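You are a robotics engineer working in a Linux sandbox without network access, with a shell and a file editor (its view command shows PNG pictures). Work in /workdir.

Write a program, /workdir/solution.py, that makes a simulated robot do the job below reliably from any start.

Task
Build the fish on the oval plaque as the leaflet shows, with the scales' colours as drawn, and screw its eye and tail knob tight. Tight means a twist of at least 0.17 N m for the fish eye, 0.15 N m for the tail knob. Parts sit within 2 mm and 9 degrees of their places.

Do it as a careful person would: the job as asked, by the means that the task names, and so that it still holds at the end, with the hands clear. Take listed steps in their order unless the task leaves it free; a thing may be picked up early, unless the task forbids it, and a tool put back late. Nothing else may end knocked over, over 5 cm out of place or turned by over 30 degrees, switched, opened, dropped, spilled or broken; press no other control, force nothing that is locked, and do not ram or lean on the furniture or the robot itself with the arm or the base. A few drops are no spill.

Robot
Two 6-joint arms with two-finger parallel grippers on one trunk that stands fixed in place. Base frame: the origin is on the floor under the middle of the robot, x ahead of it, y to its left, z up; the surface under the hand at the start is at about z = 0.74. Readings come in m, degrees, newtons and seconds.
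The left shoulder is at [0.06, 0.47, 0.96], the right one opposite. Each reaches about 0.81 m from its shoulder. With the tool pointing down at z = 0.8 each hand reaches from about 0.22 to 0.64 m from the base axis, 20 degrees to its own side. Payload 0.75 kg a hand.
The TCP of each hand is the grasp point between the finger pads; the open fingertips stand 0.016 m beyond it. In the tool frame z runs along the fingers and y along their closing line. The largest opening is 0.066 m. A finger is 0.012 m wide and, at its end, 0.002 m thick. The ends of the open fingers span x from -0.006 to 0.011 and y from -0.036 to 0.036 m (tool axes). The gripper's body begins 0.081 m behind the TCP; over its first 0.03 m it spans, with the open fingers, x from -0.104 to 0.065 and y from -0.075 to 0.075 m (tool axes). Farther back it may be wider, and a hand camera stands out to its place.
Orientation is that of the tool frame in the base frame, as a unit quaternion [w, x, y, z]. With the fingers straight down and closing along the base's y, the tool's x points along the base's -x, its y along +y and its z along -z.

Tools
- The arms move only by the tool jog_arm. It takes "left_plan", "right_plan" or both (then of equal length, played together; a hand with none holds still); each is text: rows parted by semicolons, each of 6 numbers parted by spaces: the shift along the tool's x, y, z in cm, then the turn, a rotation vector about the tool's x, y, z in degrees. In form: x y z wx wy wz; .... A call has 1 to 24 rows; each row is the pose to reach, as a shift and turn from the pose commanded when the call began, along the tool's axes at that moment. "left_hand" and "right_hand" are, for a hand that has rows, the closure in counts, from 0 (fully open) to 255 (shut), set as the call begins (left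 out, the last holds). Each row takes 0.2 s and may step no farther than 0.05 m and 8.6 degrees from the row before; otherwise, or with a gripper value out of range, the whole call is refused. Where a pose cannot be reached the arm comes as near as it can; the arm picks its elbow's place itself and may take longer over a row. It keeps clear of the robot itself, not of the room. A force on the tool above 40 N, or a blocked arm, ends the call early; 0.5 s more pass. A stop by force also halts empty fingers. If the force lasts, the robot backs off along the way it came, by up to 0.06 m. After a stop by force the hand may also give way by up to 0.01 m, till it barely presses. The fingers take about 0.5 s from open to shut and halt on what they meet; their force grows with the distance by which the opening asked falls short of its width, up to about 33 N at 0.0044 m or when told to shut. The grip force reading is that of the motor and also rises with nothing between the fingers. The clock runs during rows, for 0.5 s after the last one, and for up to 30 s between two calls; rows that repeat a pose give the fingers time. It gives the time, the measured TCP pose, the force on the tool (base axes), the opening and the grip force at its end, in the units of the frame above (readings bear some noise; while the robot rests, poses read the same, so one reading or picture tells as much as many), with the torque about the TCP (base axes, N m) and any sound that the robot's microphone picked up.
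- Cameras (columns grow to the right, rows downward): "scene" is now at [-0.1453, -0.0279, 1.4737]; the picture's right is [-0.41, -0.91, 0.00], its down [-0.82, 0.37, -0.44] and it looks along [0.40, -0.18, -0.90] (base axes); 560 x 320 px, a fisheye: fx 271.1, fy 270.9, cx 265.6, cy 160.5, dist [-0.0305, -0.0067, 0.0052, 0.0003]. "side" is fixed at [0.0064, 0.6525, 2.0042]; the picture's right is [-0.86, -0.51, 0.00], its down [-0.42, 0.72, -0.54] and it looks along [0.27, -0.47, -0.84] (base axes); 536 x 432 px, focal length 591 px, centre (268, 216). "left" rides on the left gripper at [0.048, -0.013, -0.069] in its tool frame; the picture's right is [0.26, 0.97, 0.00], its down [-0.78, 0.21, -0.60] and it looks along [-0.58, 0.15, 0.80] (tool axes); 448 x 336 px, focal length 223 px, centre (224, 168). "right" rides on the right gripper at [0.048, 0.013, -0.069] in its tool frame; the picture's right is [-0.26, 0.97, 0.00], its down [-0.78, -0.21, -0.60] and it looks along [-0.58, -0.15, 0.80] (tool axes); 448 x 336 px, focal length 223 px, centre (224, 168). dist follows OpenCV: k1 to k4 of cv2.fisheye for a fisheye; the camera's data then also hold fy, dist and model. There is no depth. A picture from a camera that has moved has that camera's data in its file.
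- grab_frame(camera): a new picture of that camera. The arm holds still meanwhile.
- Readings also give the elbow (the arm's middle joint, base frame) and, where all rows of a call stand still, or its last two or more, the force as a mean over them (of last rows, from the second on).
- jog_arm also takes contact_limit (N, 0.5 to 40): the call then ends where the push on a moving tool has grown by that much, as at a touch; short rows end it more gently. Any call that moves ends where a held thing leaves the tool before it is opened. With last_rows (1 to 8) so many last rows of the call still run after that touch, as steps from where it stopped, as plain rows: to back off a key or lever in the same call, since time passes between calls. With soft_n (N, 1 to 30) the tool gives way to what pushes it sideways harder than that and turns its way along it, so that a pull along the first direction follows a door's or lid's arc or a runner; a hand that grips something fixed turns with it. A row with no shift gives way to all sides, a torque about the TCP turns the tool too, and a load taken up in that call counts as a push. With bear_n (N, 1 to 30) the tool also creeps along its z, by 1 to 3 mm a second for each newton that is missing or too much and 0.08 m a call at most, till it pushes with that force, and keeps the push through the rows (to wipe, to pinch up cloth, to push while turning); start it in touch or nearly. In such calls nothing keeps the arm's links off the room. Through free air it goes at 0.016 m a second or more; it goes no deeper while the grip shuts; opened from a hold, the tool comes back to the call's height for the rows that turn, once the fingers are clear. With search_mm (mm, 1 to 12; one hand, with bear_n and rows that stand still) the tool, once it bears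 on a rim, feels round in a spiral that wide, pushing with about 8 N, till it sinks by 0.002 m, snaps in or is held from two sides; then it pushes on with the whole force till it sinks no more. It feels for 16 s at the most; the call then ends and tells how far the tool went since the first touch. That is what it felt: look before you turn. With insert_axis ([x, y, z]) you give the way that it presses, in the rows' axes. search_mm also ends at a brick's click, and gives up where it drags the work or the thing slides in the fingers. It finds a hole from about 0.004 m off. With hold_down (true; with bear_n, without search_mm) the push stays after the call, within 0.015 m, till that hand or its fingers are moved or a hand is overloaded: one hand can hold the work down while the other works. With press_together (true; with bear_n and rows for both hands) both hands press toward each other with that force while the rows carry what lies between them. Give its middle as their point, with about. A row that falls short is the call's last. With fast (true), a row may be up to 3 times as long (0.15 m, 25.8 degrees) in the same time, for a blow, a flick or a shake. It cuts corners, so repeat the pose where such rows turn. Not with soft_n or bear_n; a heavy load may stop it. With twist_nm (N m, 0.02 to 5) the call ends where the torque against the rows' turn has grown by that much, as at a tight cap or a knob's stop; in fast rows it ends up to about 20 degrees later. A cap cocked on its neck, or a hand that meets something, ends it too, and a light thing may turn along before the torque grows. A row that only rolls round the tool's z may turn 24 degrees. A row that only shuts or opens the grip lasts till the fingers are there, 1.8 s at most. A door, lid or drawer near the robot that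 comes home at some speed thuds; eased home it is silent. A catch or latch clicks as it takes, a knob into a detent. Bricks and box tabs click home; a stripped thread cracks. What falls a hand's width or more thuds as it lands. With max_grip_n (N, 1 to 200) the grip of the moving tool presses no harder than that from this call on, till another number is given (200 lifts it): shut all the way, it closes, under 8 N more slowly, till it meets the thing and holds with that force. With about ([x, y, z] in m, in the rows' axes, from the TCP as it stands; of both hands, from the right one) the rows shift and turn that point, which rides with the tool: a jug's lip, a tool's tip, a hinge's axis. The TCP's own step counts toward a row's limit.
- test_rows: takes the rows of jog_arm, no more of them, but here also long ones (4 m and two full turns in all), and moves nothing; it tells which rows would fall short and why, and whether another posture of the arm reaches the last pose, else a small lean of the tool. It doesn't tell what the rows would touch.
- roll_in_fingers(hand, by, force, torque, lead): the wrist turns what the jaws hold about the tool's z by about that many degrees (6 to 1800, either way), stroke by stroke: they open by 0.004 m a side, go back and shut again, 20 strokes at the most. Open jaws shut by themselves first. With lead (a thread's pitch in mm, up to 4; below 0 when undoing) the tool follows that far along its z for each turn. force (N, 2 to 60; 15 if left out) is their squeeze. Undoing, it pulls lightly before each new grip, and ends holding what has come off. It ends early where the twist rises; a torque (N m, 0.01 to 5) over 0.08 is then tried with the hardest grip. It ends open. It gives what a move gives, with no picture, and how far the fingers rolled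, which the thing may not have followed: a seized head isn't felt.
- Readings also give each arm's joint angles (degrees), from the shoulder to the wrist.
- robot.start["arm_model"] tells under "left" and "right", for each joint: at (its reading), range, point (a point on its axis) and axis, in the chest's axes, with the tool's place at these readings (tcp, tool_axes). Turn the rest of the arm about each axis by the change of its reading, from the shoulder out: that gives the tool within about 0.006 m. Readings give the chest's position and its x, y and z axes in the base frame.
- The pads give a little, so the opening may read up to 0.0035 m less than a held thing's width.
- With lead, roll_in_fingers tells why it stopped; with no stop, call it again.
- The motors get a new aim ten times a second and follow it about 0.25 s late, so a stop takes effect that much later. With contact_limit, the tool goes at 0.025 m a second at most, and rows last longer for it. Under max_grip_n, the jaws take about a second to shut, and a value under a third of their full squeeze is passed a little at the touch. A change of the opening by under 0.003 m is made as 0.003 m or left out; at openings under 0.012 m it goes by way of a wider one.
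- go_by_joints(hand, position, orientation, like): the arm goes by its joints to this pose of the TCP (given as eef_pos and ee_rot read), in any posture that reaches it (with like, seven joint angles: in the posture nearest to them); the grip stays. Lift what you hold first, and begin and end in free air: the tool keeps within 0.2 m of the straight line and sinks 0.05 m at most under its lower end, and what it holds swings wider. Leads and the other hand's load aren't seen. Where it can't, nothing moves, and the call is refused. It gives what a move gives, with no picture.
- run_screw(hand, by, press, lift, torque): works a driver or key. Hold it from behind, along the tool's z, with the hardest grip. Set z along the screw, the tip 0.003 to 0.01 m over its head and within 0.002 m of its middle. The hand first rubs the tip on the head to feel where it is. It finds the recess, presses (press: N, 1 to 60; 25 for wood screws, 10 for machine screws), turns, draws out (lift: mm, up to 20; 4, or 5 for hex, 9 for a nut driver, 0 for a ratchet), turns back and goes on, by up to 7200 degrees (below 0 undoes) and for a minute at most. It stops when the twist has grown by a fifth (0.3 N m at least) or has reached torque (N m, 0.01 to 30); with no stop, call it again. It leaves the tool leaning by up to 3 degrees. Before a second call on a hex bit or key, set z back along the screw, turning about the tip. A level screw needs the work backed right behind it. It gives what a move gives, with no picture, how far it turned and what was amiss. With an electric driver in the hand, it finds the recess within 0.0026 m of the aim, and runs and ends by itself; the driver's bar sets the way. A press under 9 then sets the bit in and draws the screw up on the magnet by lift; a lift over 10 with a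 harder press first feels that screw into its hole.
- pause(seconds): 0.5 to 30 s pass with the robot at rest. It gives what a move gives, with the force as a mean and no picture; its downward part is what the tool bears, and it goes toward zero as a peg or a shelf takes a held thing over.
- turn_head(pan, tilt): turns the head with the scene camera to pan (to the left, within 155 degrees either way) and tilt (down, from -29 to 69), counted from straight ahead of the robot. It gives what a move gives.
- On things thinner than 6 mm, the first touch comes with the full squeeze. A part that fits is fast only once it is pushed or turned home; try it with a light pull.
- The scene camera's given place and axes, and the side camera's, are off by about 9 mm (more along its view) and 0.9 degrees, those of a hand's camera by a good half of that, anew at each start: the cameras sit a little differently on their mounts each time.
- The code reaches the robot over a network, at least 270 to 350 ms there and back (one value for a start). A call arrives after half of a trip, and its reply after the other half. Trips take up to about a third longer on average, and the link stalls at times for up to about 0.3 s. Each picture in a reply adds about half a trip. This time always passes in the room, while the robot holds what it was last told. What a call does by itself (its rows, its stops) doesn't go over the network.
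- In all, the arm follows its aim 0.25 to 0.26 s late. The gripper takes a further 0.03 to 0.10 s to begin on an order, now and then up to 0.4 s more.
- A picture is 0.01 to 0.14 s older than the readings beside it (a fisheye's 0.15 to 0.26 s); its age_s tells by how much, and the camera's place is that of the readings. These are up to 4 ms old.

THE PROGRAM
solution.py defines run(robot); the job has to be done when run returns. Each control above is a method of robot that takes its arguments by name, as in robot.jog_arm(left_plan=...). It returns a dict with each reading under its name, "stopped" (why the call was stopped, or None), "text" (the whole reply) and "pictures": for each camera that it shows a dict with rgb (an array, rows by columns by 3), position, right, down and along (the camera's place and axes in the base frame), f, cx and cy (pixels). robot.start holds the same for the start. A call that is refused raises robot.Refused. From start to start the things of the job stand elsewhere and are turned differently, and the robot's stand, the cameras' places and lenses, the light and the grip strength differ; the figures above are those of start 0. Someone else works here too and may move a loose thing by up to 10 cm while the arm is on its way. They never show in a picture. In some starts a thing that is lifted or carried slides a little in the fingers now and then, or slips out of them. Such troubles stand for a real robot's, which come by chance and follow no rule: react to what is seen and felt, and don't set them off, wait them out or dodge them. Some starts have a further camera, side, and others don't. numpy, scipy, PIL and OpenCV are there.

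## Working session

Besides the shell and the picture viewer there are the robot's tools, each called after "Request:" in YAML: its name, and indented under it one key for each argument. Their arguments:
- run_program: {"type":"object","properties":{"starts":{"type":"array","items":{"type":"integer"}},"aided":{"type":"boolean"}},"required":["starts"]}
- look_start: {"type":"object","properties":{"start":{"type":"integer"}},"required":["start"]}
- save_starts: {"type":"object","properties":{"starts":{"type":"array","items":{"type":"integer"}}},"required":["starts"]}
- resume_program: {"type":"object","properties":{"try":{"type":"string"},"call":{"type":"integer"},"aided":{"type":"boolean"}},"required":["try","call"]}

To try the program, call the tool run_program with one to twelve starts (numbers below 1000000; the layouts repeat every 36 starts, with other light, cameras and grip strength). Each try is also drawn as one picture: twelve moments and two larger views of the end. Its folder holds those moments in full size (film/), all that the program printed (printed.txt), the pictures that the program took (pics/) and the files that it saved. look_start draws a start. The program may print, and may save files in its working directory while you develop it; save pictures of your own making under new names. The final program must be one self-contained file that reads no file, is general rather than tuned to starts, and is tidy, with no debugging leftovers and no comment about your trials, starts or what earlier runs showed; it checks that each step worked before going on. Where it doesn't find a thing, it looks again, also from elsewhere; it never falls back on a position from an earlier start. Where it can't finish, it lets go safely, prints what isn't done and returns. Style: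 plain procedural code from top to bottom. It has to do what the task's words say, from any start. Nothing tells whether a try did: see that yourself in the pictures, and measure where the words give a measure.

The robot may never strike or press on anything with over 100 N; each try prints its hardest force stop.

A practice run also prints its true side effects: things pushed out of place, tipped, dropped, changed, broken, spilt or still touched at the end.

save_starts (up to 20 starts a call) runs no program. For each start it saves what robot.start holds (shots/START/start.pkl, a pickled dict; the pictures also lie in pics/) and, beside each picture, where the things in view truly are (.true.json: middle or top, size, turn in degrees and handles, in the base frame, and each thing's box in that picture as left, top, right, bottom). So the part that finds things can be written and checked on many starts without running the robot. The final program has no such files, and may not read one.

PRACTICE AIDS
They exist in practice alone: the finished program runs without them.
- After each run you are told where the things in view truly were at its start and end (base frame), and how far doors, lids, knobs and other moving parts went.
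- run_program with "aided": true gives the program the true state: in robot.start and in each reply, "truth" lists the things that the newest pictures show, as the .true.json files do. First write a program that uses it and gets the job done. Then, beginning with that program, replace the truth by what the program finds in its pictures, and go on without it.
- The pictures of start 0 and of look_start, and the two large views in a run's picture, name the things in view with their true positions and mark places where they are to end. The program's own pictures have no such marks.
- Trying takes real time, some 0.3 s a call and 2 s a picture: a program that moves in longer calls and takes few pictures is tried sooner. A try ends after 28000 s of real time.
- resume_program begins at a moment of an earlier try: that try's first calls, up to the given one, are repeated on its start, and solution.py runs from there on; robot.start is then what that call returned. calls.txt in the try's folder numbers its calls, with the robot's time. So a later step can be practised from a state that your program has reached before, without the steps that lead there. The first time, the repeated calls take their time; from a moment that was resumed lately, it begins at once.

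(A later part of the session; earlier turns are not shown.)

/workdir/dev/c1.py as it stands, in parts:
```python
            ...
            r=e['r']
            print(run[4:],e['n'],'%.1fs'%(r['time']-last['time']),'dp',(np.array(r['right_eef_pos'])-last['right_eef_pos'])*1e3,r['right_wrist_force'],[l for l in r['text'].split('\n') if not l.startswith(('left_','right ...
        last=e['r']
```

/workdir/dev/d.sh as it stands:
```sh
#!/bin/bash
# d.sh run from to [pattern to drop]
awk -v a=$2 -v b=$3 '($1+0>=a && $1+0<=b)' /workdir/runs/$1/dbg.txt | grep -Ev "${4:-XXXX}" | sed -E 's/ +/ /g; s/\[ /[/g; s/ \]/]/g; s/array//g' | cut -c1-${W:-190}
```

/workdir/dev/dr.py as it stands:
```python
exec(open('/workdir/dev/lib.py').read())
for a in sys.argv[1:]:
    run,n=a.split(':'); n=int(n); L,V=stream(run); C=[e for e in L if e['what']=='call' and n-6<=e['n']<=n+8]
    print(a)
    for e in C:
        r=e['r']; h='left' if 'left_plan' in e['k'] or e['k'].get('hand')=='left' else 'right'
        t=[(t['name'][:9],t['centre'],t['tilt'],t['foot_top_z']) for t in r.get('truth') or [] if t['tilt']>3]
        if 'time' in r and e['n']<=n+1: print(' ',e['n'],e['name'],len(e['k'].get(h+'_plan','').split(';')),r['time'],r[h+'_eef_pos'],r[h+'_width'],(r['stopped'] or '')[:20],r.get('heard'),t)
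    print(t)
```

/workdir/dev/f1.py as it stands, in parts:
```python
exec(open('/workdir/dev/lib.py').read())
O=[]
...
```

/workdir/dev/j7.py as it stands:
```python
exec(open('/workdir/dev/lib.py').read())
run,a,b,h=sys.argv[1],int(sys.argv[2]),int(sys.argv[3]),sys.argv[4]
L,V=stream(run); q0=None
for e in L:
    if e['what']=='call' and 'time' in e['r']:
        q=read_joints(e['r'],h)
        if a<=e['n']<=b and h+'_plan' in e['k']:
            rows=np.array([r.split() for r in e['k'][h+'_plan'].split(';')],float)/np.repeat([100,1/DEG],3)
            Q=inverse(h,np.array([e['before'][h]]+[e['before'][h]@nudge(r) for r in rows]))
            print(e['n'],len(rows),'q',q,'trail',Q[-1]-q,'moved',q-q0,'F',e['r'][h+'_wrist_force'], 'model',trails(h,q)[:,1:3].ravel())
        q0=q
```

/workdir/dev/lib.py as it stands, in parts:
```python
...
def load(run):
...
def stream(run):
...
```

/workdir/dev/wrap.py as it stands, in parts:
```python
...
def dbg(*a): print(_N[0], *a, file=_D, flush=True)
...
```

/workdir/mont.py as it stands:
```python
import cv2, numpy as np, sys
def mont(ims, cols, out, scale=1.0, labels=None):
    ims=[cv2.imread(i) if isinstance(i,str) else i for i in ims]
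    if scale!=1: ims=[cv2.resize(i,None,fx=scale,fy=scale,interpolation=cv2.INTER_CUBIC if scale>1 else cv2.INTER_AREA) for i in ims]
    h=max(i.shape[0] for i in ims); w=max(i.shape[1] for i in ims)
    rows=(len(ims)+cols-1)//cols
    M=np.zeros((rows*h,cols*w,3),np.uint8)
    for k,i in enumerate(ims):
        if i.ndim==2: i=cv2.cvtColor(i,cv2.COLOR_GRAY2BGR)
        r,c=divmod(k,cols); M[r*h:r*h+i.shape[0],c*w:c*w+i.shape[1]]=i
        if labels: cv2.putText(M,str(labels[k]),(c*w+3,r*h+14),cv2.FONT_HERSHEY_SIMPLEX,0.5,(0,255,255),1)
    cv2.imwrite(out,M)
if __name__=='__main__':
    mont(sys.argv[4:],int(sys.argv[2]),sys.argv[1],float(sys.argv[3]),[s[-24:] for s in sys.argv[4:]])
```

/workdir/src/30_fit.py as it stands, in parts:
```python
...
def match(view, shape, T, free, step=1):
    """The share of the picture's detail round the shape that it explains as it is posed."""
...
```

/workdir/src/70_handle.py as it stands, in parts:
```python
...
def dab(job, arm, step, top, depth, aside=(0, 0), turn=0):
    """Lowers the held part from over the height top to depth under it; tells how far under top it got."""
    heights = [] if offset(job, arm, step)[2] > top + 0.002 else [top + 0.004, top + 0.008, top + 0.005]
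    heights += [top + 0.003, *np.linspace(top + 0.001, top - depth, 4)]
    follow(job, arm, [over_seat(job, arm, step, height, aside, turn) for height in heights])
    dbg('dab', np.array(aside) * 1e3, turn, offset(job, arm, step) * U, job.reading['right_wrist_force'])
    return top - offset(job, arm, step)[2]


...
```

```bash
cd /workdir && python3 dev/dr.py 020_start20:271 014_start5:186 014_start5:135 014_start13:108 012_start13:155 012_start13:199 012_start5:181 2>&1 | cut -c1-170 | grep -v "^\[" | awk '/^0/{print;next} {print}' | head -70
```

```text
020_start20:271
  266 jog_arm 5 466.8 [0.3742, 0.1968, 0.7843] 0.036  None []
  268 jog_arm 3 468.7 [0.3752, 0.1968, 0.7707] 0.036  None []
  270 jog_arm 3 470.9 [0.3758, 0.1965, 0.77] 0.0112  None []
  271 jog_arm 7 473.1 [0.3758, 0.1969, 0.8361] 0.0  None [('white fis', [0.375, 0.193, 0.783], 5, [0.77, 0.795])]
  272 jog_arm 3 474.8 [0.3768, 0.1969, 0.8372] 0.024  None [('white fis', [0.337, 0.25, 0.749], 146, [0.728, 0.77])]
014_start5:186
  181 jog_arm 4 297.4 [0.4515, 0.0782, 0.7808] 0.0357  None []
  183 jog_arm 3 299.5 [0.4544, 0.0752, 0.7678] 0.0357  None []
  185 jog_arm 2 301.6 [0.4539, 0.0758, 0.7664] 0.0218  None []
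  186 jog_arm 9 304.9 [0.4569, 0.076, 0.9296] 0.0 stopped in row 9 (le None []
  187 go_by_joints 1 306.0 [0.4572, 0.0758, 0.9295] 0.0  None []
014_start5:135
  129 jog_arm 23 227.1 [0.4489, 0.0862, 0.7966] 0.066  None []
  131 jog_arm 3 229.2 [0.4493, 0.0832, 0.7802] 0.036  None []
  133 jog_arm 3 231.3 [0.4505, 0.0819, 0.769] 0.036  None []
  135 jog_arm 2 233.4 [0.451, 0.0819, 0.768] 0.0209  None []
  136 jog_arm 9 236.1 [0.4534, 0.0828, 0.9289] 0.0117  None []
014_start13:108
  102 jog_arm 14 170.1 [0.4617, -0.5445, 0.8023] 0.066  None []
  104 jog_arm 4 172.5 [0.4671, -0.5432, 0.7794] 0.046  None []
  106 jog_arm 3 174.9 [0.4655, -0.5436, 0.763] 0.046  None []
  108 jog_arm 2 177.6 [0.4637, -0.5458, 0.7609] 0.0  None []
  109 jog_arm 10 180.6 [0.4634, -0.5473, 0.9386] 0.0  None []
012_start13:155
  149 jog_arm 22 268.3 [0.2928, -0.622, 0.8127] 0.066  None []
  151 jog_arm 6 271.5 [0.2942, -0.6209, 0.7865] 0.052  None []
  153 jog_arm 4 274.6 [0.2931, -0.6254, 0.7784] 0.052 stopped in row 4 (ri None []
  155 jog_arm 2 277.4 [0.294, -0.6252, 0.7784] 0.0  None []
  156 jog_arm 9 280.1 [0.2961, -0.6302, 0.9448] 0.0  None []
012_start13:199
  193 jog_arm 19 368.9 [0.2123, -0.7017, 0.7986] 0.066  None []
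  195 jog_arm 4 371.1 [0.2189, -0.7039, 0.7767] 0.0469  None []
  197 jog_arm 3 373.2 [0.2209, -0.7025, 0.7594] 0.0469  None []
  199 jog_arm 2 375.6 [0.2225, -0.7031, 0.759] 0.0  None []
  200 jog_arm 10 378.5 [0.2225, -0.7026, 0.9398] 0.0  None []
012_start5:181
  175 jog_arm 20 331.8 [0.3197, -0.5483, 0.7911] 0.066  None []
  177 jog_arm 5 334.2 [0.3211, -0.5512, 0.7682] 0.0449  None []
  179 jog_arm 4 336.9 [0.3192, -0.5455, 0.7565] 0.0445 stopped in row 4 (ri None []
  181 jog_arm 2 338.9 [0.3205, -0.5472, 0.7567] 0.0  None []
  182 jog_arm 10 341.8 [0.321, -0.5444, 0.9462] 0.0  None []
```

```bash
cd /workdir && python3 dev/j7.py 020_start9 54 88 right | sed -E 's/ +/ /g' | cut -c1-200; sed -n 56,66p runs/020_start9/calls.txt | cut -c1-200
```

```text
54 23 q [ 21.27 18.13 120.23 24.49 30.43 -64.6 ] trail [-0.17 -0.42 0.2 0.09 -0.39 -0.01] moved [ 46.89 -35.82 72.62 33. -35.21 -109. ] F [2.6, 1.1, 2.7] model [-1.59 -0.73 -0.21 -0.05]
56 4 q [ 21.96 20. 120.52 22.39 28.03 -62.4 ] trail [ 0.15 -0.27 0.03 0.05 -0.19 0.21] moved [ 0.69 1.86 0.29 -2.1 -2.4 2.2 ] F [1.3, 0.8, 2.8] model [-1.59 -0.7 -0.21 -0.05]
58 3 q [ 21.98 21.32 120.74 23.79 26.51 -63.9 ] trail [-0. -0.29 0.22 0.7 -0.49 -0.51] moved [ 0.02 1.32 0.21 1.4 -1.52 -1.5 ] F [2.7, -0.2, 2.6] model [-1.59 -0.68 -0.21 -0.05]
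60 5 q [ 21.86 21.96 121.22 25.89 25.01 -65.8 ] trail [ 0. 0.42 0.05 0.27 -0.78 -0.3 ] moved [-0.12 0.65 0.48 2.1 -1.5 -1.9 ] F [-4.0, -2.7, 16.4] model [-1.59 -0.67 -0.21 -0.05]
62 8 q [ 19.91 21.53 123.37 38.1 22.3 -78.3 ] trail [ 0.02 0.55 -0.08 -0.85 -0.36 0.72] moved [ -1.95 -0.43 2.16 12.21 -2.7 -12.5 ] F [-2.7, -0.8, 16.1] model [-1.57 -0.66 -0.2 -0.05]
64 8 q [ 19.91 21.36 123.7 37.8 22.33 -78.1 ] trail [ 0.15 0.62 -0.08 0.7 -0.89 -0.6 ] moved [ 0. -0.17 0.33 -0.3 0.02 0.2 ] F [-6.6, -6.0, 20.0] model [-1.56 -0.66 -0.2 -0.05]
66 8 q [ 20.53 21.43 123.41 34.69 22.3 -75.2 ] trail [ 0.16 0.49 -0.29 0.41 -0.61 -0.58] moved [ 0.62 0.07 -0.29 -3.11 -0.03 2.9 ] F [-7.7, -6.5, 18.9] model [-1.57 -0.66 -0.2 -0.05]
68 8 q [ 19.56 21.23 124.23 40.19 21.61 -80.8 ] trail [ 0.2 0.66 -0.19 -0.1 -0.5 0.33] moved [-0.97 -0.2 0.82 5.5 -0.69 -5.6 ] F [-6.4, -5.6, 20.5] model [-1.56 -0.66 -0.2 -0.05]
70 8 q [ 19.5 21.47 124.1 40.49 22.35 -81.1 ] trail [ 0.22 0.57 -0.36 0.48 -0.89 -0.32] moved [-0.06 0.24 -0.13 0.3 0.73 -0.3 ] F [-10.0, -6.4, 18.6] model [-1.56 -0.65 -0.2 -0.05]
72 8 q [ 19.68 21.24 124.36 41.69 21.43 -81.8 ] trail [-0.1 0.64 -0.02 0.44 -0.54 -0.87] moved [ 0.18 -0.23 0.26 1.2 -0.92 -0.7 ] F [-7.4, -3.1, 15.6] model [-1.56 -0.66 -0.2 -0.05]
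74 8 q [ 19.78 21.13 124.7 41.2 20.91 -81.3 ] trail [ 0.08 0.6 -0.2 0.13 -0.48 -0.5 ] moved [ 0.1 -0.11 0.35 -0.49 -0.52 0.5 ] F [-6.9, -5.2, 19.6] model [-1.55 -0.66 -0.2 -0.05]
76 8 q [ 19.1 21.4 124.47 43.1 21.89 -83.9 ] trail [ 0.19 0.58 -0.37 -0.31 -0.8 0.56] moved [-0.68 0.27 -0.23 1.91 0.98 -2.6 ] F [-5.9, -5.1, 18.1] model [-1.55 -0.65 -0.2 -0.05]
78 8 q [ 19.4 21.41 124.48 42.1 21.81 -82.7 ] trail [ 0.15 0.58 -0.37 0.7 -0.64 -0.62] moved [ 0.3 0.02 0. -1. -0.08 1.2 ] F [-9.5, -6.4, 19.7] model [-1.55 -0.65 -0.2 -0.05]
80 8 q [ 19.91 21.24 124.43 41.9 20.83 -81.6 ] trail [ 0.13 0.65 -0.17 0.41 -0.38 -0.66] moved [ 0.51 -0.18 -0.05 -0.2 -0.98 1.1 ] F [-6.3, -3.0, 15.6] model [-1.56 -0.66 -0.2 -0.05]
82 8 q [ 19.55 21.52 123.97 42.9 22.06 -83.2 ] trail [-0.04 0.68 -0.33 -0.5 -0.5 0.48] moved [-0.36 0.29 -0.46 1. 1.23 -1.6 ] F [-4.6, -2.5, 16.3] model [-1.56 -0.66 -0.2 -0.05]
84 8 q [ 19.81 21.32 124.37 42.4 20.99 -82.6 ] trail [ 0.12 0.59 0.06 0.51 -0.49 -0.36] moved [ 0.26 -0.21 0.4 -0.5 -1.07 0.6 ] F [-1.9, -1.9, 13.8] model [-1.56 -0.66 -0.2 -0.05]
86 8 q [ 19.87 21.46 124.13 42.49 21.11 -82.7 ] trail [-0.03 0.57 -0.17 -0.02 -0.13 -0.02] moved [ 0.06 0.14 -0.24 0.09 0.13 -0.1 ] F [-5.6, -2.8, 13.7] model [-1.57 -0.66 -0.2 -0.05]
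88 6 q [ 19.76 13.14 123.06 32.2 28.89 -70.8 ] trail [ 0.08 -1.47 -1.08 0.07 0.48 -0.35] moved [ -0.12 -8.32 -1.07 -10.3 7.78 11.9 ] F [-0.2, 0.4, -6.5] model [-1.56 -0.78 -0.2 -0.05]
56 97.0 s jog_arm
57 97.3 s grab_frame
58 99.5 s jog_arm
59 99.9 s grab_frame
60 102.6 s jog_arm
61 103.0 s grab_frame
62 106.2 s jog_arm
63 106.6 s grab_frame
64 109.8 s jog_arm
65 110.2 s grab_frame
66 113.5 s jog_arm
```

```bash
cd /workdir && grep -a -l "search_mm" -r runs/0*/ --include=* 2>/dev/null | head; grep -a -l "bear_n" -r runs/0*/ dev 2>/dev/null | head; ls dev; ls runs | wc -l; du -sh runs; df -h /workdir | tail -1
```

```text
runs/012_start1/log.bin
runs/012_start1/solution.py
runs/012_start13/log.bin
runs/012_start13/solution.py
runs/012_start5/log.bin
runs/012_start5/solution.py
runs/012_start9/log.bin
runs/012_start9/solution.py
runs/013_start11/solution.py
runs/013_start21/solution.py
runs/012_start1/log.bin
runs/012_start1/solution.py
runs/012_start13/log.bin
runs/012_start13/solution.py
runs/012_start5/log.bin
runs/012_start5/solution.py
runs/012_start9/log.bin
runs/012_start9/solution.py
runs/013_start11/solution.py
runs/013_start21/solution.py
b1.py
b2.py
ba.py
ba0.pkl
c1.py
cache.py
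d.sh
d1.py
dr.py
e1.py
e2.py
e3.py
e4.py
e5.py
ed.py
f1.py
f2.py
g.pkl
g1.py
g2.pkl
g2.py
g3.py
j1.py
j2.py
j3.py
j4.py
j5.py
j6.py
j7.py
j8.py
k.pkl
k1.py
lib.py
names.py
p1.py
p2.py
p3.py
p4.py
p5.py
pobs.pkl
rs.py
s1.py
s2.py
s3.py
s4.py
s5.py
s6.py
s7.py
s8.py
sh2.py
shapes.py
sum.py
sv.py
t1.py
t2.py
t3.py
t4.py
t5.py
t6.py
t7.py
t8.py
tr.py
v1.py
v2.py
v3.py
v4.py
v5.py
wrap.py
x1.py
x10.py
x2.py
x3.py
x4.py
x5.py
x6.py
x7.py
x8.py
x9.py
xlib.py
z1.py
59
3.2G	runs
/dev/vda        252G  5.1G   77G   7% /
```

```bash
cd /workdir && cat > /tmp/a.py <<'E'
exec(open('/workdir/dev/lib.py').read())
for run in ('012_start1','012_start13','012_start5','012_start9'):
    f=open('runs/'+run+'/log.bin','rb'); prev=None
    while 1:
        try: e=pickle.load(f)
        except Exception: break
        if e['what']=='call' and 'time' in e['r']:
            if 'search_mm' in e['k']:
                r=e['r']; t=r['text']; i=t.find('felt'); 
                print(run,e['n'],{k:v for k,v in e['k'].items() if 'plan' not in k},'dt %.1f'%(r['time']-prev['time']),(np.array(r['right_eef_pos'])-prev['right_eef_pos'])*1e3,r['right_wrist_force'],(r['stopped'] or t)[:230].replace('\n',' '))
            prev=e['r']
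E
python3 /tmp/a.py | head -24
```

```text
012_start1 82 {'bear_n': 6, 'search_mm': 4} dt 17.0 [ 3.7 -2.4 -5.5] [-16.3, -6.4, 11.2] time: 144.5 left_eef_pos: [0.357, 0.4702, 0.8957] left_ee_rot: [-0.009, -0.002, 1.0, 0.0] left_wrist_force: [0.2, 0.3, 0.9] left_mean force: [0.19, -0.04, -0.12] left_ft_torque: [-0.01, -0.01, 0.01] left_width: 0.0659 left_gripper
012_start1 171 {'bear_n': 6, 'search_mm': 4} dt 18.1 [ 8.4 -1.  -8.3] [1.2, 5.6, 10.0] time: 308.8 left_eef_pos: [0.3571, 0.4702, 0.8958] left_ee_rot: [-0.009, -0.002, 1.0, 0.0] left_wrist_force: [0.1, -0.7, 0.6] left_mean force: [0.0, 0.06, -0.01] left_ft_torque: [0.01, -0.02, 0.0] left_width: 0.0659 left_gripper_f
012_start13 141 {'bear_n': 6, 'search_mm': 4} dt 17.0 [-1.1 -4.8 -3.9] [-0.5, 5.5, 2.5] time: 248.6 left_eef_pos: [0.357, 0.4699, 0.8964] left_ee_rot: [-0.006, -0.002, 1.0, -0.001] left_wrist_force: [0.0, -0.8, -0.1] left_mean force: [-0.02, -0.06, 0.02] left_ft_torque: [0.01, 0.01, 0.02] left_width: 0.066 left_gripp
012_start5 93 {'bear_n': 6, 'search_mm': 4} dt 16.3 [-2.4  3.1 -5.5] [-1.9, -0.9, 3.2] stopped in row 4 (right hand): it sank and bears again, or is held from two sides; the commanded pose is now the measured one
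012_start5 168 {'bear_n': 6, 'search_mm': 4} dt 17.0 [-0.9 -0.8 -3.6] [-5.1, -12.4, 13.2] time: 317.8 left_eef_pos: [0.3578, 0.4735, 0.9004] left_ee_rot: [-0.005, 0.019, 0.999, 0.027] left_wrist_force: [0.4, 0.1, -0.6] left_mean force: [0.06, 0.03, -0.1] left_ft_torque: [0.0, 0.01, -0.01] left_width: 0.0655 left_grippe
012_start9 76 {'bear_n': 6, 'search_mm': 4} dt 17.0 [ 2.6 -2.2  0.6] [1.4, -3.1, 8.0] time: 145.3 left_eef_pos: [0.3565, 0.4695, 0.8955] left_ee_rot: [-0.007, -0.001, 1.0, -0.002] left_wrist_force: [0.6, -0.1, 0.0] left_mean force: [0.17, 0.01, 0.0] left_ft_torque: [0.01, 0.01, 0.03] left_width: 0.0659 left_gripper
012_start9 173 {'bear_n': 6, 'search_mm': 4} dt 11.4 [-6.1  3.  -4.8] [-2.1, -1.0, 0.1] stopped in row 4 (right hand): it sank and bears again, or is held from two sides; the commanded pose is now the measured one
012_start9 200 {'bear_n': 6, 'search_mm': 4} dt 12.3 [ -1.6  -5.1 -19.4] [1.1, 1.5, 2.4] stopped in row 4 (right hand): it sank and bears again, or is held from two sides; the commanded pose is now the measured one
```

```bash
cd /workdir && cat > dev/db.py <<'E'
import sys,re,glob,numpy as np
np.set_printoptions(suppress=True,linewidth=200,precision=1)
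def vec(s): return np.array(s.replace(',',' ').split(),float)
R={}
for run in sorted(sum([glob.glob('/workdir/runs/%s*'%a) for a in sys.argv[1:]],[])):
    if run.endswith('020_start27'): continue
    cur=None
    for l in open(run+'/dbg.txt'):
        m=re.match(r'(\d+) ===== (.*?) \[.*pitch (\d+)',l)
        if m: cur=dict(run=run.split('/')[-1],n=m.group(1),pitch=m.group(3),d=[],on=None,res=None); R.setdefault(m.group(2).split()[-1],[]).append(cur)
        b=re.findall(r'\[([^\[\]]*)\]',l)
        if ' dab ' in l and cur['on'] is None: cur['d'].append((vec(b[0]),vec(b[1]),vec(b[2])))
        if ' ON ' in l and cur['on'] is None: cur['on']=vec(b[0])
        if ' RESULT ' in l: cur['res']=vec(b[0])
for k,L in R.items():
    L=[c for c in L if c['d']]
    if not L: continue
    first=np.array([c['d'][0][1][:2] for c in L]); print(k,len(L),'first landing',first.mean(0),first.std(0),'dabs',[len(c['d']) for c in L if len(c['d'])>1])
    on=np.array([c['on'][:3] for c in L if c['on'] is not None]); res=np.array([c['res'] for c in L if c['res'] is not None])
    if len(on): print('   on',on.mean(0),on.std(0),'res',res.mean(0),res.std(0))
    for c in L:
        if len(c['d'])>1: print('  ',c['run'],c['n'],'p',c['pitch'],' '.join('(%.1f %.1f|%.1f %.0fN)'%(*d[1][:3],d[2][2]) for d in c['d'][:7]),'on',None if c['on'] is None else c['on'][:3])
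E
python3 dev/db.py 020
```

```text
fin 11 first landing [-0.   0.1] [0.5 0.5] dabs [2, 5, 14, 5]
   on [-0.   0.4  0.9] [0.4 0.6 0.7] res [-0.3  0.2  0.6] [0.5 0.5 0.9]
   020_start2 44 p 0 (0.6 -0.2|5.7 12N) (0.4 0.4|0.6 4N) on [0.9 0.  0. ]
   020_start20 67 p 0 (-0.7 0.2|2.8 7N) (0.5 -0.4|6.3 14N) (-0.5 0.6|3.0 8N) (-0.1 0.6|2.7 6N) (-0.7 1.0|2.6 6N) on [-0.2 -0.2  2.4]
   020_start9 44 p 16 (0.9 0.6|4.9 16N) (3.2 -0.3|6.3 16N) (0.5 -0.2|5.9 20N) (0.2 -0.1|4.9 19N) (0.8 -1.2|6.2 20N) (-0.8 0.6|5.2 19N) (1.7 0.6|6.4 16N) on None
   020_start9 95 p 0 (-0.5 -0.7|3.1 9N) (0.7 0.0|5.8 13N) (0.7 0.5|5.6 14N) (-0.1 -0.1|4.9 12N) (-0.7 0.1|1.4 4N) on [-0.  -0.2  0.8]
tail 5 first landing [ 0.8 -0.5] [0.5 0.3] dabs []
   on [ 0.9 -0.3  7.8] [0.2 0.5 0.2] res [ 0.5  0.2 -1.1] [0.3 0.4 1. ]
scale 52 first landing [-0.2  0.2] [0.5 0.4] dabs [2, 3, 5, 2, 4, 2, 4, 3, 2, 2, 4, 3]
   on [-0.1  0.1 -0.1] [0.4 0.4 1. ] res [-0.2  0.1 -1.3] [0.6 0.4 1.2]
   020_start14 228 p 24 (-1.0 0.2|2.6 7N) (-0.3 -0.2|0.4 4N) on [ 0.   0.2 -1.1]
   020_start2 458 p 0 (-1.5 0.6|3.4 9N) (-1.5 0.6|2.7 9N) (-0.2 0.3|0.3 3N) on [-0.2 -0.3 -0.9]
   020_start2 588 p 0 (0.0 0.3|3.3 11N) (-1.0 1.8|3.9 9N) (-0.7 0.8|3.5 11N) (-1.1 0.8|4.0 12N) (-0.6 0.0|0.3 3N) on [-0.3  0.1  1.1]
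   020_start20 520 p 0 (0.2 -0.3|2.7 8N) (-0.6 0.5|2.2 8N) on [-0.6  0.3  1.9]
   020_start20 568 p 0 (-0.4 0.6|5.2 15N) (-0.5 0.6|3.8 11N) (-0.6 1.0|4.4 11N) (-0.5 0.3|-0.2 3N) on [-0.7 -0.  -0.5]
   020_start20 615 p 0 (-0.9 1.9|3.8 9N) (-0.1 0.4|0.2 2N) on [-0.5  0.8 -0.1]
   020_start20 659 p 0 (-0.7 1.0|3.2 10N) (-1.7 1.4|3.3 11N) (-0.9 0.5|3.4 8N) (-0.5 -0.2|0.2 5N) on [-0.3  0.1  0.3]
   020_start3 209 p 0 (-0.0 0.1|3.8 11N) (-3.0 2.3|7.1 12N) (-0.7 0.5|1.9 7N) on [-0.4 -0.1  1.5]
   020_start3 478 p 0 (-1.0 0.9|6.1 11N) (-0.4 -0.1|1.8 2N) on [-0.2 -0.5  1.1]
   020_start3 562 p 0 (-0.1 0.6|2.8 8N) (-0.4 0.6|2.1 7N) on [0.5 0.7 0.6]
   020_start9 307 p 0 (-0.4 0.3|3.0 16N) (-0.3 0.2|3.2 14N) (-0.1 -0.2|2.7 13N) (0.7 -1.0|0.2 3N) on [ 0.2 -0.8 -1.5]
   020_start9 335 p 8 (-0.5 0.5|3.3 10N) (-0.0 -0.0|3.0 9N) (0.1 0.0|2.2 3N) on [ 0.1  0.3 -0.4]
head 2 first landing [-0.2 -1.4] [0.4 0.2] dabs []
   on [-0.3 -0.3  6.9] [0.3 0.2 0.1] res [-0.4  0.7  0.2] [0.1 0.3 0. ]
knob 2 first landing [-0.3 -0.5] [0.4 0.2] dabs []
eye 1 first landing [ 0.7 -0.1] [0. 0.] dabs []
```

```bash
cd /workdir && W=150 dev/d.sh 020_start2 765 890 'fit |sighted|TWISTS' | head -40; cat > dev/tz.py <<'E'
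exec(open('/workdir/dev/lib.py').read())
run,a,b=sys.argv[1],int(sys.argv[2]),int(sys.argv[3])
L,V=stream(run)
for e in L:
    if e['what']=='call' and 'time' in e['r'] and a<=e['n']<=b and e['name']!='grab_frame':
        r=e['r']; print(e['n'],e['name'][:3],'q6 %.1f'%r['right_joint angles'][6],'w %.1f'%(r['right_width']*1e3),'g',r['right_gripper_force'],'T',r['right_ft_torque'],'F',r['right_wrist_force'],np.array(r['right_eef_pos'])*1e3,(r['stopped'] or '')[11:60])
E
python3 dev/tz.py 020_start2 806 840
```

```text
771 HEIGHT 2.5 True [1.01 -0.13 0.31 0.05 0.04 0.07] 0.0194
777 HEIGHT 2.1 True [-1.74 -0.02 2.63 -0.14 0. -0.05] 0.0198
783 HEIGHT 1.7 True [1.54 -0.11 0.47 -0.09 -0.14 0.25] 0.0202
790 HEIGHT 0.9 True [-1.23 -0.27 1. -0.1 0.35 -0.] 0.0198
797 HEIGHT 0.8 True [1.08 -0.28 -0.22 0.22 0. 0.] 0.0194
806 HEIGHT 0.1 True [-1.54 -0.06 0.54 -0.19 0.3 -0.05] 0.0198
811 HEIGHT 0.1 True [0.63 -0.3 -0.89 -0.07 0.11 -0.4] 0.0198
812 STOPPED jog_arm stopped in row 3 (right hand): the torque grew by the amount asked; the commanded pose is now the measured one
817 HEIGHT -0.1 True [0.49 -0.06 -0.52 -0.01 0.17 -0.04] 0.0209
830 STOPPED jog_arm stopped in row 3 (right hand): the torque grew by the amount asked; the commanded pose is now the measured one
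836 HEIGHT -0.4 True [-0.03 -0.2 0.25 -0.05 0.15 -0.12] 0.0209
849 STOPPED jog_arm stopped in row 3 (right hand): the torque grew by the amount asked; the commanded pose is now the measured one
857 HEIGHT -0.3 True [1.11 -0.3 -0.84 -0.2 -0.11 -0.04] 0.0209
870 STOPPED jog_arm stopped in row 3 (right hand): the torque grew by the amount asked; the commanded pose is now the measured one
876 HEIGHT 0.2 True [-0.4 -0.31 1.07 -0.05 0.08 0.11] 0.0207
889 STOPPED jog_arm stopped in row 8 (right hand): the held thing left the tool; the commanded pose is now the measured one
806 jog q6 -140.0 w 19.8 g 26.7 T [0.15, -0.22, 0.06] F [-0.7, -2.6, 1.6] [ 413.  -141.6  792.8] 
807 jog q6 138.5 w 19.4 g 26.9 T [-0.02, -0.03, 0.15] F [-1.4, -0.4, -0.8] [ 411.2 -140.4  792. ] 
808 jog q6 139.6 w 36.3 g 0.0 T [-0.18, 0.13, 0.06] F [2.6, 2.3, 0.5] [ 410.6 -139.9  791.8] 
809 jog q6 -139.6 w 36.3 g 0.0 T [-0.07, 0.11, 0.03] F [0.0, 0.5, 0.2] [ 410.7 -141.1  791.6] 
811 jog q6 -139.5 w 19.8 g 26.6 T [0.06, 0.04, -0.15] F [-2.4, -2.1, 0.2] [ 410.9 -141.4  791.5] 
812 jog q6 -116.3 w 19.6 g 27.0 T [0.19, -0.06, -0.16] F [-2.5, -2.2, 0.0] [ 410.8 -141.1  791.5] row 3 (right hand): the torque grew by the amount
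813 go_ q6 -116.4 w 19.4 g 26.8 T [0.02, -0.03, -0.04] F [1.8, 1.5, -2.6] [ 410.8 -141.1  791.5] 
814 jog q6 -116.4 w 36.3 g 0.0 T [0.05, 0.06, -0.04] F [1.0, 1.4, -1.5] [ 410.9 -141.2  791.6] 
815 jog q6 -139.6 w 36.3 g 0.0 T [0.13, -0.06, -0.02] F [0.8, 0.4, -1.4] [ 410.9 -141.1  791.8] 
817 jog q6 -139.8 w 20.9 g 27.3 T [-0.12, 0.09, -0.06] F [1.3, 1.9, 0.8] [ 410.9 -141.3  791.9] 
818 jog q6 -139.3 w 20.9 g 27.6 T [-0.07, 0.19, 0.13] F [2.2, 0.5, -0.7] [ 410.9 -141.3  791.9] 
819 jog q6 -137.6 w 20.9 g 26.9 T [-0.12, 0.15, 0.12] F [2.3, 1.8, -0.2] [ 410.9 -141.3  791.9] 
820 jog q6 -136.0 w 20.9 g 26.9 T [-0.03, 0.17, 0.11] F [1.8, 1.3, -0.3] [ 410.9 -141.3  792. ] 
821 jog q6 -134.2 w 20.9 g 26.6 T [-0.08, 0.21, 0.07] F [2.3, 2.2, -0.6] [ 410.9 -141.3  792. ] 
822 jog q6 -133.1 w 20.9 g 27.0 T [-0.05, -0.07, 0.11] F [0.3, 0.6, -0.4] [ 410.9 -141.3  792. ] 
823 jog q6 -130.8 w 20.7 g 26.8 T [0.06, 0.07, 0.07] F [-0.6, -1.8, 0.0] [ 410.8 -141.3  792. ] 
824 jog q6 -129.0 w 20.7 g 27.0 T [0.05, 0.06, 0.01] F [-1.0, -1.9, -0.1] [ 411.  -141.3  792.1] 
825 jog q6 -127.5 w 20.5 g 27.1 T [0.08, 0.08, 0.02] F [-1.4, -1.9, -0.5] [ 411.  -141.3  792.1] 
826 jog q6 -125.1 w 20.0 g 26.6 T [-0.04, 0.13, -0.08] F [-1.8, -2.2, -0.5] [ 411.2 -141.4  792.1] 
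827 jog q6 -123.9 w 19.8 g 26.7 T [-0.21, -0.03, -0.05] F [0.7, 0.6, 0.6] [ 411.7 -141.7  791.9] 
828 jog q6 -122.3 w 19.8 g 27.0 T [-0.13, 0.17, 0.0] F [2.4, 1.8, 0.3] [ 412.  -141.8  791.9] 
829 jog q6 -121.1 w 19.6 g 27.2 T [-0.14, 0.22, 0.02] F [4.0, 2.7, -0.9] [ 412.1 -141.9  791.9] 
830 jog q6 -111.2 w 19.6 g 26.8 T [-0.11, 0.15, -0.04] F [-0.3, -0.4, 0.0] [ 413.5 -142.7  792.1] row 3 (right hand): the torque grew by the amount
831 go_ q6 -111.3 w 19.6 g 26.5 T [0.02, 0.02, -0.01] F [0.4, 0.7, -0.2] [ 413.6 -142.6  792.1] 
832 jog q6 -111.3 w 35.4 g 0.1 T [0.04, 0.03, -0.04] F [0.4, 0.4, -0.5] [ 413.6 -142.6  792.2] 
833 jog q6 -139.7 w 35.4 g 0.1 T [0.1, -0.14, 0.05] F [-0.7, -1.1, -1.4] [ 413.5 -142.5  792.3] 
835 jog q6 -139.8 w 35.4 g 0.1 T [0.08, -0.21, 0.05] F [-0.6, -0.6, -1.5] [ 412.3 -142.2  792.6] 
836 jog q6 -139.8 w 20.9 g 26.6 T [-0.16, -0.06, -0.02] F [1.3, 0.8, -0.2] [ 411.4 -141.7  792.8] 
837 jog q6 -139.8 w 20.9 g 26.8 T [0.14, -0.32, 0.17] F [-4.4, -3.5, -0.8] [ 411.3 -141.7  792.9] 
838 jog q6 -138.0 w 20.9 g 26.7 T [-0.05, 0.22, 0.15] F [2.9, 2.4, -0.9] [ 411.3 -141.7  792.8] 
839 jog q6 -136.7 w 20.9 g 27.0 T [-0.05, -0.09, 0.21] F [0.9, -0.3, 0.0] [ 411.3 -141.7  792.9] 
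840 jog q6 -134.9 w 20.9 g 27.1 T [-0.16, -0.07, 0.14] F [-0.4, 0.1, 0.6] [ 411.3 -141.8  792.9] 
```

```bash
cd /workdir && python3 dev/tz.py 020_start3 768 783; python3 dev/tz.py 020_start3 848 861; cat dev/v2.py dev/v3.py; python3 dev/v2.py a 2 020_start2:814,833 020_start3:777,855
```

```text
768 jog q6 -139.9 w 35.9 g 0.0 T [0.03, -0.18, 0.04] F [5.5, 5.4, -3.7] [425.1 -72.2 793.1] 
770 jog q6 -139.8 w 35.9 g 0.0 T [-0.13, 0.15, 0.01] F [7.2, 9.4, -2.5] [423.3 -74.1 791.2] 
771 jog q6 -139.9 w 35.9 g 0.0 T [-0.11, 0.0, 0.04] F [-2.4, -3.7, 2.3] [422.1 -75.4 790.2] 
772 jog q6 -140.1 w 19.9 g 32.9 T [0.21, -0.21, 0.09] F [-5.1, -6.0, 1.4] [421.7 -74.9 789.5] 
773 jog q6 128.3 w 19.5 g 32.7 T [0.15, -0.12, -0.08] F [-3.4, -4.3, -1.8] [422.3 -74.2 788.8] row 24 (right hand): the torque grew by the amoun
774 go_ q6 128.1 w 19.5 g 33.3 T [0.06, -0.02, 0.02] F [0.3, 1.4, -1.7] [422.4 -74.2 788.8] 
775 jog q6 128.1 w 36.3 g 0.1 T [0.09, -0.07, 0.02] F [-0.8, -0.4, -1.3] [422.4 -74.1 788.9] 
776 jog q6 -139.9 w 36.3 g 0.1 T [-0.21, 0.08, 0.03] F [5.4, 6.6, -1.0] [422.6 -73.4 789. ] 
778 jog q6 -140.1 w 36.3 g 0.0 T [0.19, -0.06, -0.02] F [9.0, 10.2, -4.7] [422.7 -74.7 789.6] 
779 jog q6 -140.2 w 19.5 g 32.5 T [-0.23, 0.07, 0.07] F [10.9, 13.2, -0.9] [422.3 -74.8 789.9] 
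780 jog q6 -140.1 w 19.5 g 33.2 T [0.06, -0.05, 0.29] F [4.8, 5.5, -2.5] [422.2 -74.8 789.9] 
781 jog q6 -139.5 w 19.5 g 32.9 T [0.08, -0.03, 0.42] F [4.6, 5.3, -3.5] [422.2 -74.9 790. ] 
782 jog q6 -136.9 w 31.6 g 0.1 T [0.2, -0.13, 0.0] F [2.3, 3.5, -4.0] [422.5 -76.6 790.4] 
783 jog q6 -136.9 w 31.6 g 0.0 T [0.11, -0.08, 0.03] F [3.5, 4.2, -4.4] [423.7 -75.1 816.4] 
848 jog q6 -139.8 w 38.2 g 0.1 T [0.09, -0.11, 0.0] F [0.6, 0.1, -1.6] [ 429.8 -252.8  796.2] 
850 jog q6 -139.6 w 23.0 g 33.2 T [0.19, 0.03, -0.04] F [1.0, 1.0, 0.1] [ 430.  -254.5  796.6] 
851 jog q6 -97.3 w 21.8 g 32.8 T [-0.23, 0.17, -0.11] F [0.0, -0.6, 0.8] [ 432.6 -259.   796.6] row 6 (right hand): the torque grew by the amount
852 go_ q6 -97.3 w 21.5 g 33.4 T [0.1, 0.21, -0.05] F [0.8, 0.6, 0.7] [ 432.6 -258.9  796.6] 
853 jog q6 -97.0 w 38.6 g 0.0 T [0.04, 0.07, -0.08] F [0.8, -0.1, -1.1] [ 432.9 -259.2  796.7] 
854 jog q6 -139.3 w 38.6 g 0.0 T [-0.1, 0.13, -0.02] F [1.6, 0.4, -0.2] [ 432.8 -259.   796.8] 
856 jog q6 -140.0 w 38.6 g 0.2 T [-0.09, 0.15, 0.04] F [8.0, 5.0, -3.7] [ 429.4 -254.1  795.8] 
857 jog q6 -140.1 w 23.4 g 32.8 T [-0.13, 0.21, 0.01] F [8.1, 4.2, 0.5] [ 428.8 -254.1  795.3] 
858 jog q6 -140.0 w 23.0 g 32.6 T [-0.03, 0.28, 0.18] F [8.1, 3.5, 0.3] [ 428.8 -254.1  795.3] 
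859 jog q6 -139.9 w 23.0 g 32.5 T [0.11, -0.17, 0.48] F [4.6, 1.4, -0.6] [ 428.7 -254.1  795.4] 
860 jog q6 -137.3 w 34.3 g 0.1 T [0.01, -0.17, 0.07] F [3.7, 0.9, -4.5] [ 428.  -253.6  795.6] 
861 jog q6 -137.2 w 34.3 g 0.2 T [0.07, -0.14, 0.01] F [0.3, 0.3, -6.1] [ 427.  -254.8  820.2] 
# usage: v2.py out cols run:n,n,n ...   full views with fits overlaid (o suffix)
exec(open('/workdir/dev/lib.py').read())
ims=[];lab=[]
for a in sys.argv[3:]:
    run,ns=a.split(':'); L,V=stream(run)
    for n in ns.split(','):
        k=min(V,key=lambda i:abs(i-int(n.rstrip('o'))-.1)); v=V[k]; im=bgr(v)
        if n[-1]=='o':
            for e in L:
                if e['what']=='fit' and e['view']==k and e['fit'] and e['kind']: overlay(v,KINDS[e['kind']].shape,e['fit']['T'],im)
        ims.append(im); lab.append(run[4:]+' '+str(k))
mont(ims,int(sys.argv[2]),'/workdir/v/'+sys.argv[1]+'.png',1,lab)
# usage: v3.py out cols size run:n,n ...   zoomed part fits
exec(open('/workdir/dev/lib.py').read())
ims=[];lab=[]
for a in sys.argv[4:]:
    run,ns=a.split(':'); L,V=stream(run)
    for n in ns.split(','):
        for e in L:
            if e['what']=='fit' and e['view']==int(n) and e['fit'] and e['kind'] and e['kind']!='plaque':
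                ims.append(show(V[int(n)],KINDS[e['kind']].shape,e['fit']['T'],int(sys.argv[3]))); lab.append('%s %.2f'%(n,e['fit']['score']))
mont(ims,int(sys.argv[2]),'/workdir/v/'+sys.argv[1]+'.png',1,lab)
```

View /workdir/v/a.png

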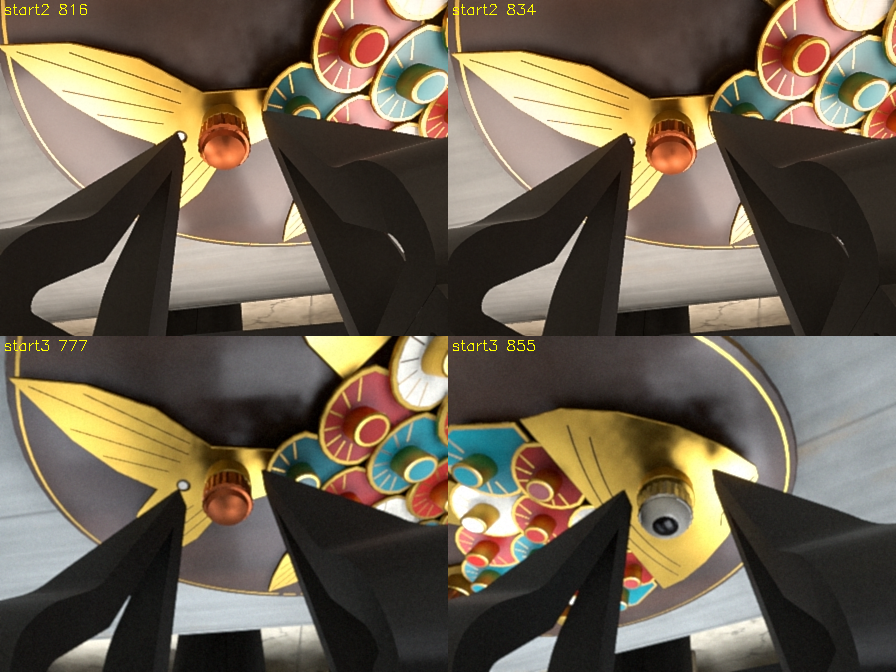

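```bash
cd /workdir && W=150 dev/d.sh 020_start2 735 770 'fit |sighted|TWISTS' | head -20; W=150 dev/d.sh 020_start2 889 902 'XX' | head -20; python3 dev/tz.py 020_start2 874 896 | cut -c1-130; W=150 dev/d.sh 020_start3 715 860 'fit |sighted|TWISTS'
```

```text
740 ===== tail knob [0.33 -0.6] right -1.4 pitch 0 False t 1216.9
747 grip 0.0196
753 aim [-0.04 -0.29 21.84 0.02 -0.4 1.38] held [-2.57 -0.24 19.01]
755 aim [-1.14 -0.56 13.74 0.13 -0.3 0.17] held [-2.3 -0.22 18.58]
756 dab [0. 0.] 0 [-0.72 -0.37 5.05 0.33 0.16 0.26] [1.0, 0.6, 5.0]
759 CATCH [-0.3 0.16 3.5 0.61 -0.48 80.06] [-3.1, -1.9, 3.6]
764 HEIGHT 3.2 True [0.94 -0.45 2.75 0.12 -0.04 0.04] 0.0202
889 STOPPED jog_arm stopped in row 8 (right hand): the held thing left the tool; the commanded pose is now the measured one
893 fit track_plaque 893 plaque 0.89 strain 8.1 x [-0.85 -2.37 0.08 -0.3 0.07 0.51]
893 fit track_work 893 scale 0.62 strain 1.6 x [-0.24 -0.26 0.48 0.94 0.28 0.15]
893 fit track_work 893 scale 0.63 strain 2.1 x [-0.25 0.05 0.82 0.39 0.91 0.06]
893 fit pose_on_seat 893 tail knob 0.50 strain 0.3 x [-0.1 0.09 -1.27 -0.12 -0.17 -0.]
898 HEIGHT 0.7 True [-7.88 2.02 2.53 -0.42 0.97 -0.44] 0.0
875 jog q6 -140.1 w 36.3 g 0.0 T [0.15, -0.24, 0.02] F [-5.9, -5.2, -0.1] [ 411.5 -142.2  793.3] 
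876 jog q6 -140.1 w 20.7 g 27.8 T [0.14, -0.26, 0.02] F [-5.4, -5.3, 0.4] [ 411.2 -141.8  793.5] 
877 jog q6 -140.1 w 20.7 g 26.9 T [0.22, -0.28, 0.22] F [-6.4, -5.9, -0.4] [ 411.3 -141.7  793.5] 
878 jog q6 -138.1 w 20.9 g 27.2 T [-0.22, 0.11, 0.25] F [-1.6, -1.9, 1.4] [ 411.4 -141.7  793.5] 
879 jog q6 -136.8 w 20.9 g 26.9 T [0.08, -0.2, 0.25] F [-4.8, -4.5, 0.5] [ 411.6 -141.8  793.5] 
880 jog q6 -135.6 w 20.9 g 26.9 T [-0.09, -0.05, 0.25] F [-2.2, -3.0, 1.1] [ 411.7 -141.8  793.5] 
881 jog q6 -133.1 w 20.9 g 26.5 T [0.15, -0.15, 0.11] F [-1.5, -1.1, 2.3] [ 412.  -141.8  793.5] 
882 jog q6 -131.6 w 20.9 g 27.2 T [0.09, -0.26, 0.22] F [-4.7, -5.3, 1.1] [ 411.9 -141.9  793.5] 
883 jog q6 -130.2 w 20.9 g 27.1 T [-0.25, 0.14, 0.21] F [2.0, -0.8, 2.7] [ 412.1 -141.8  793.5] 
884 jog q6 -128.3 w 20.9 g 26.9 T [0.07, -0.26, 0.15] F [-5.5, -6.3, 0.0] [ 412.  -141.9  793.6] 
885 jog q6 -125.5 w 20.5 g 27.0 T [0.27, -0.07, -0.1] F [-5.1, -4.8, -0.4] [ 412.4 -142.2  793.5] 
886 jog q6 -125.1 w 20.5 g 27.0 T [-0.34, 0.15, 0.11] F [1.9, -0.3, 3.2] [ 412.6 -142.2  793.5] 
887 jog q6 -123.4 w 20.2 g 27.3 T [0.07, -0.29, 0.13] F [-0.9, -3.0, 1.7] [ 412.6 -142.3  793.5] 
888 jog q6 -122.2 w 20.2 g 26.8 T [-0.28, 0.13, 0.13] F [2.5, 1.6, 2.4] [ 412.5 -142.3  793.5] 
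889 jog q6 -34.2 w 0.0 g 18.9 T [0.11, -0.06, -0.08] F [-2.3, -1.5, 1.0] [ 410.2 -155.4  793.1] row 8 (right hand): the held thing
890 go_ q6 -34.2 w 0.0 g 19.3 T [0.03, 0.03, -0.03] F [0.1, 0.1, -1.4] [ 410.2 -155.4  793.1] 
891 jog q6 -34.2 w 36.1 g 0.0 T [0.02, 0.03, 0.0] F [1.6, 0.0, -0.7] [ 410.3 -155.5  793.2] 
892 jog q6 -138.3 w 36.7 g 1.7 T [-0.16, 0.05, -0.17] F [9.3, 3.6, -3.4] [ 421.5 -160.8  794.7] 
894 jog q6 -139.7 w 35.6 g 0.0 T [-0.24, 0.16, -0.03] F [10.4, 2.9, -1.9] [ 420.2 -153.6  793.1] 
895 jog q6 -139.8 w 35.6 g 0.0 T [-0.13, 0.19, -0.09] F [13.3, 4.8, -2.4] [ 419.9 -153.2  793.2] 
896 jog q6 -139.6 w 35.9 g 0.0 T [-0.03, -0.25, -0.08] F [4.0, -2.4, -3.0] [ 419.8 -153.1  793.3] 
716 grip 0.0207
722 aim [-0.06 0.26 23.38 0.28 0.02 -0.56] held [0.37 -0.2 19.8]
724 aim [-0.31 0.71 13.98 0.29 -0.09 -0.03] held [1.01 -0.14 19.09]
725 dab [0. 0.] 0 [0.03 -0.68 4.97 -0.24 0.01 0.1] [2.2, 2.4, 3.5]
728 CATCH [0.44 0.06 3.79 0.3 0.03 80.51] [-1.5, -0.4, 10.9]
734 HEIGHT 3.4 True [1. -0.34 2.46 0.03 0.08 -0.04] 0.0195
739 HEIGHT 3.1 True [-1.06 -0.42 2.13 -0.19 -0.07 -0.11] 0.0199
744 HEIGHT 2.0 True [0.57 -0.56 2.34 0.11 -0.29 -0.22] 0.0203
753 HEIGHT 2.0 True [0.17 -0.51 2.08 -0.13 0.1 0.13] 0.0207
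759 HEIGHT 1.3 True [1.61 0.21 -1.86 0.2 -0.02 0.12] 0.0207
765 HEIGHT 0.6 True [-0.73 -0.29 0.62 0.13 -0.16 -0.04] 0.0207
772 HEIGHT 0.1 True [1.01 -0.2 -0.17 0.07 -0.16 0.14] 0.0199
773 STOPPED jog_arm stopped in row 24 (right hand): the torque grew by the amount asked; the commanded pose is now the measured one
779 HEIGHT -0.5 True [0.28 -0.58 0.13 0.05 0.02 0.31] 0.0195
784 ===== eye [0.39 -0.37] right 0.0 pitch 0 False t 1426.3
793 grip 0.0234
798 aim [-0.39 0.09 23.24 0.01 0.19 -0.27] held [0.98 -0.13 18.18]
800 aim [0.27 -0.59 13.52 -0.08 -0.31 -0.9] held [0.42 -0.23 18.7]
801 dab [0. 0.] 0 [0.69 -0.1 6. 0.04 0.06 0.33] [-4.1, -2.1, 5.4]
804 CATCH [0.47 0.46 5.01 -1.15 -0.36 79.46] [-4.7, -3.1, 6.6]
810 HEIGHT 5.7 True [-0.02 0.2 5.06 -0.06 0.19 -0.3] 0.023
815 HEIGHT 4.6 True [-1.18 0.36 5.13 -0.29 0.34 -0.12] 0.0226
822 HEIGHT 3.9 True [-1.21 0.07 3.18 -0.15 0.16 -0.02] 0.0226
828 HEIGHT 2.9 True [-0.74 -0.12 3.47 -0.06 0.15 0.12] 0.023
834 HEIGHT 2.8 True [-0.93 0.62 3.13 -0.11 0.11 -0.35] 0.0226
839 HEIGHT 1.8 True [-0.41 0.13 1.73 0.1 0.02 -0.13] 0.0226
845 HEIGHT 1.2 True [-1.66 0.36 0.62 -0.04 0.41 -0.05] 0.023
850 HEIGHT 0.7 True [-1.1 0.67 0.71 0.12 0.08 -0.37] 0.023
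851 STOPPED jog_arm stopped in row 6 (right hand): the torque grew by the amount asked; the commanded pose is now the measured one
857 HEIGHT 0.4 True [-0.02 0.05 -0.7 -0.15 0.15 0.08] 0.0234
```

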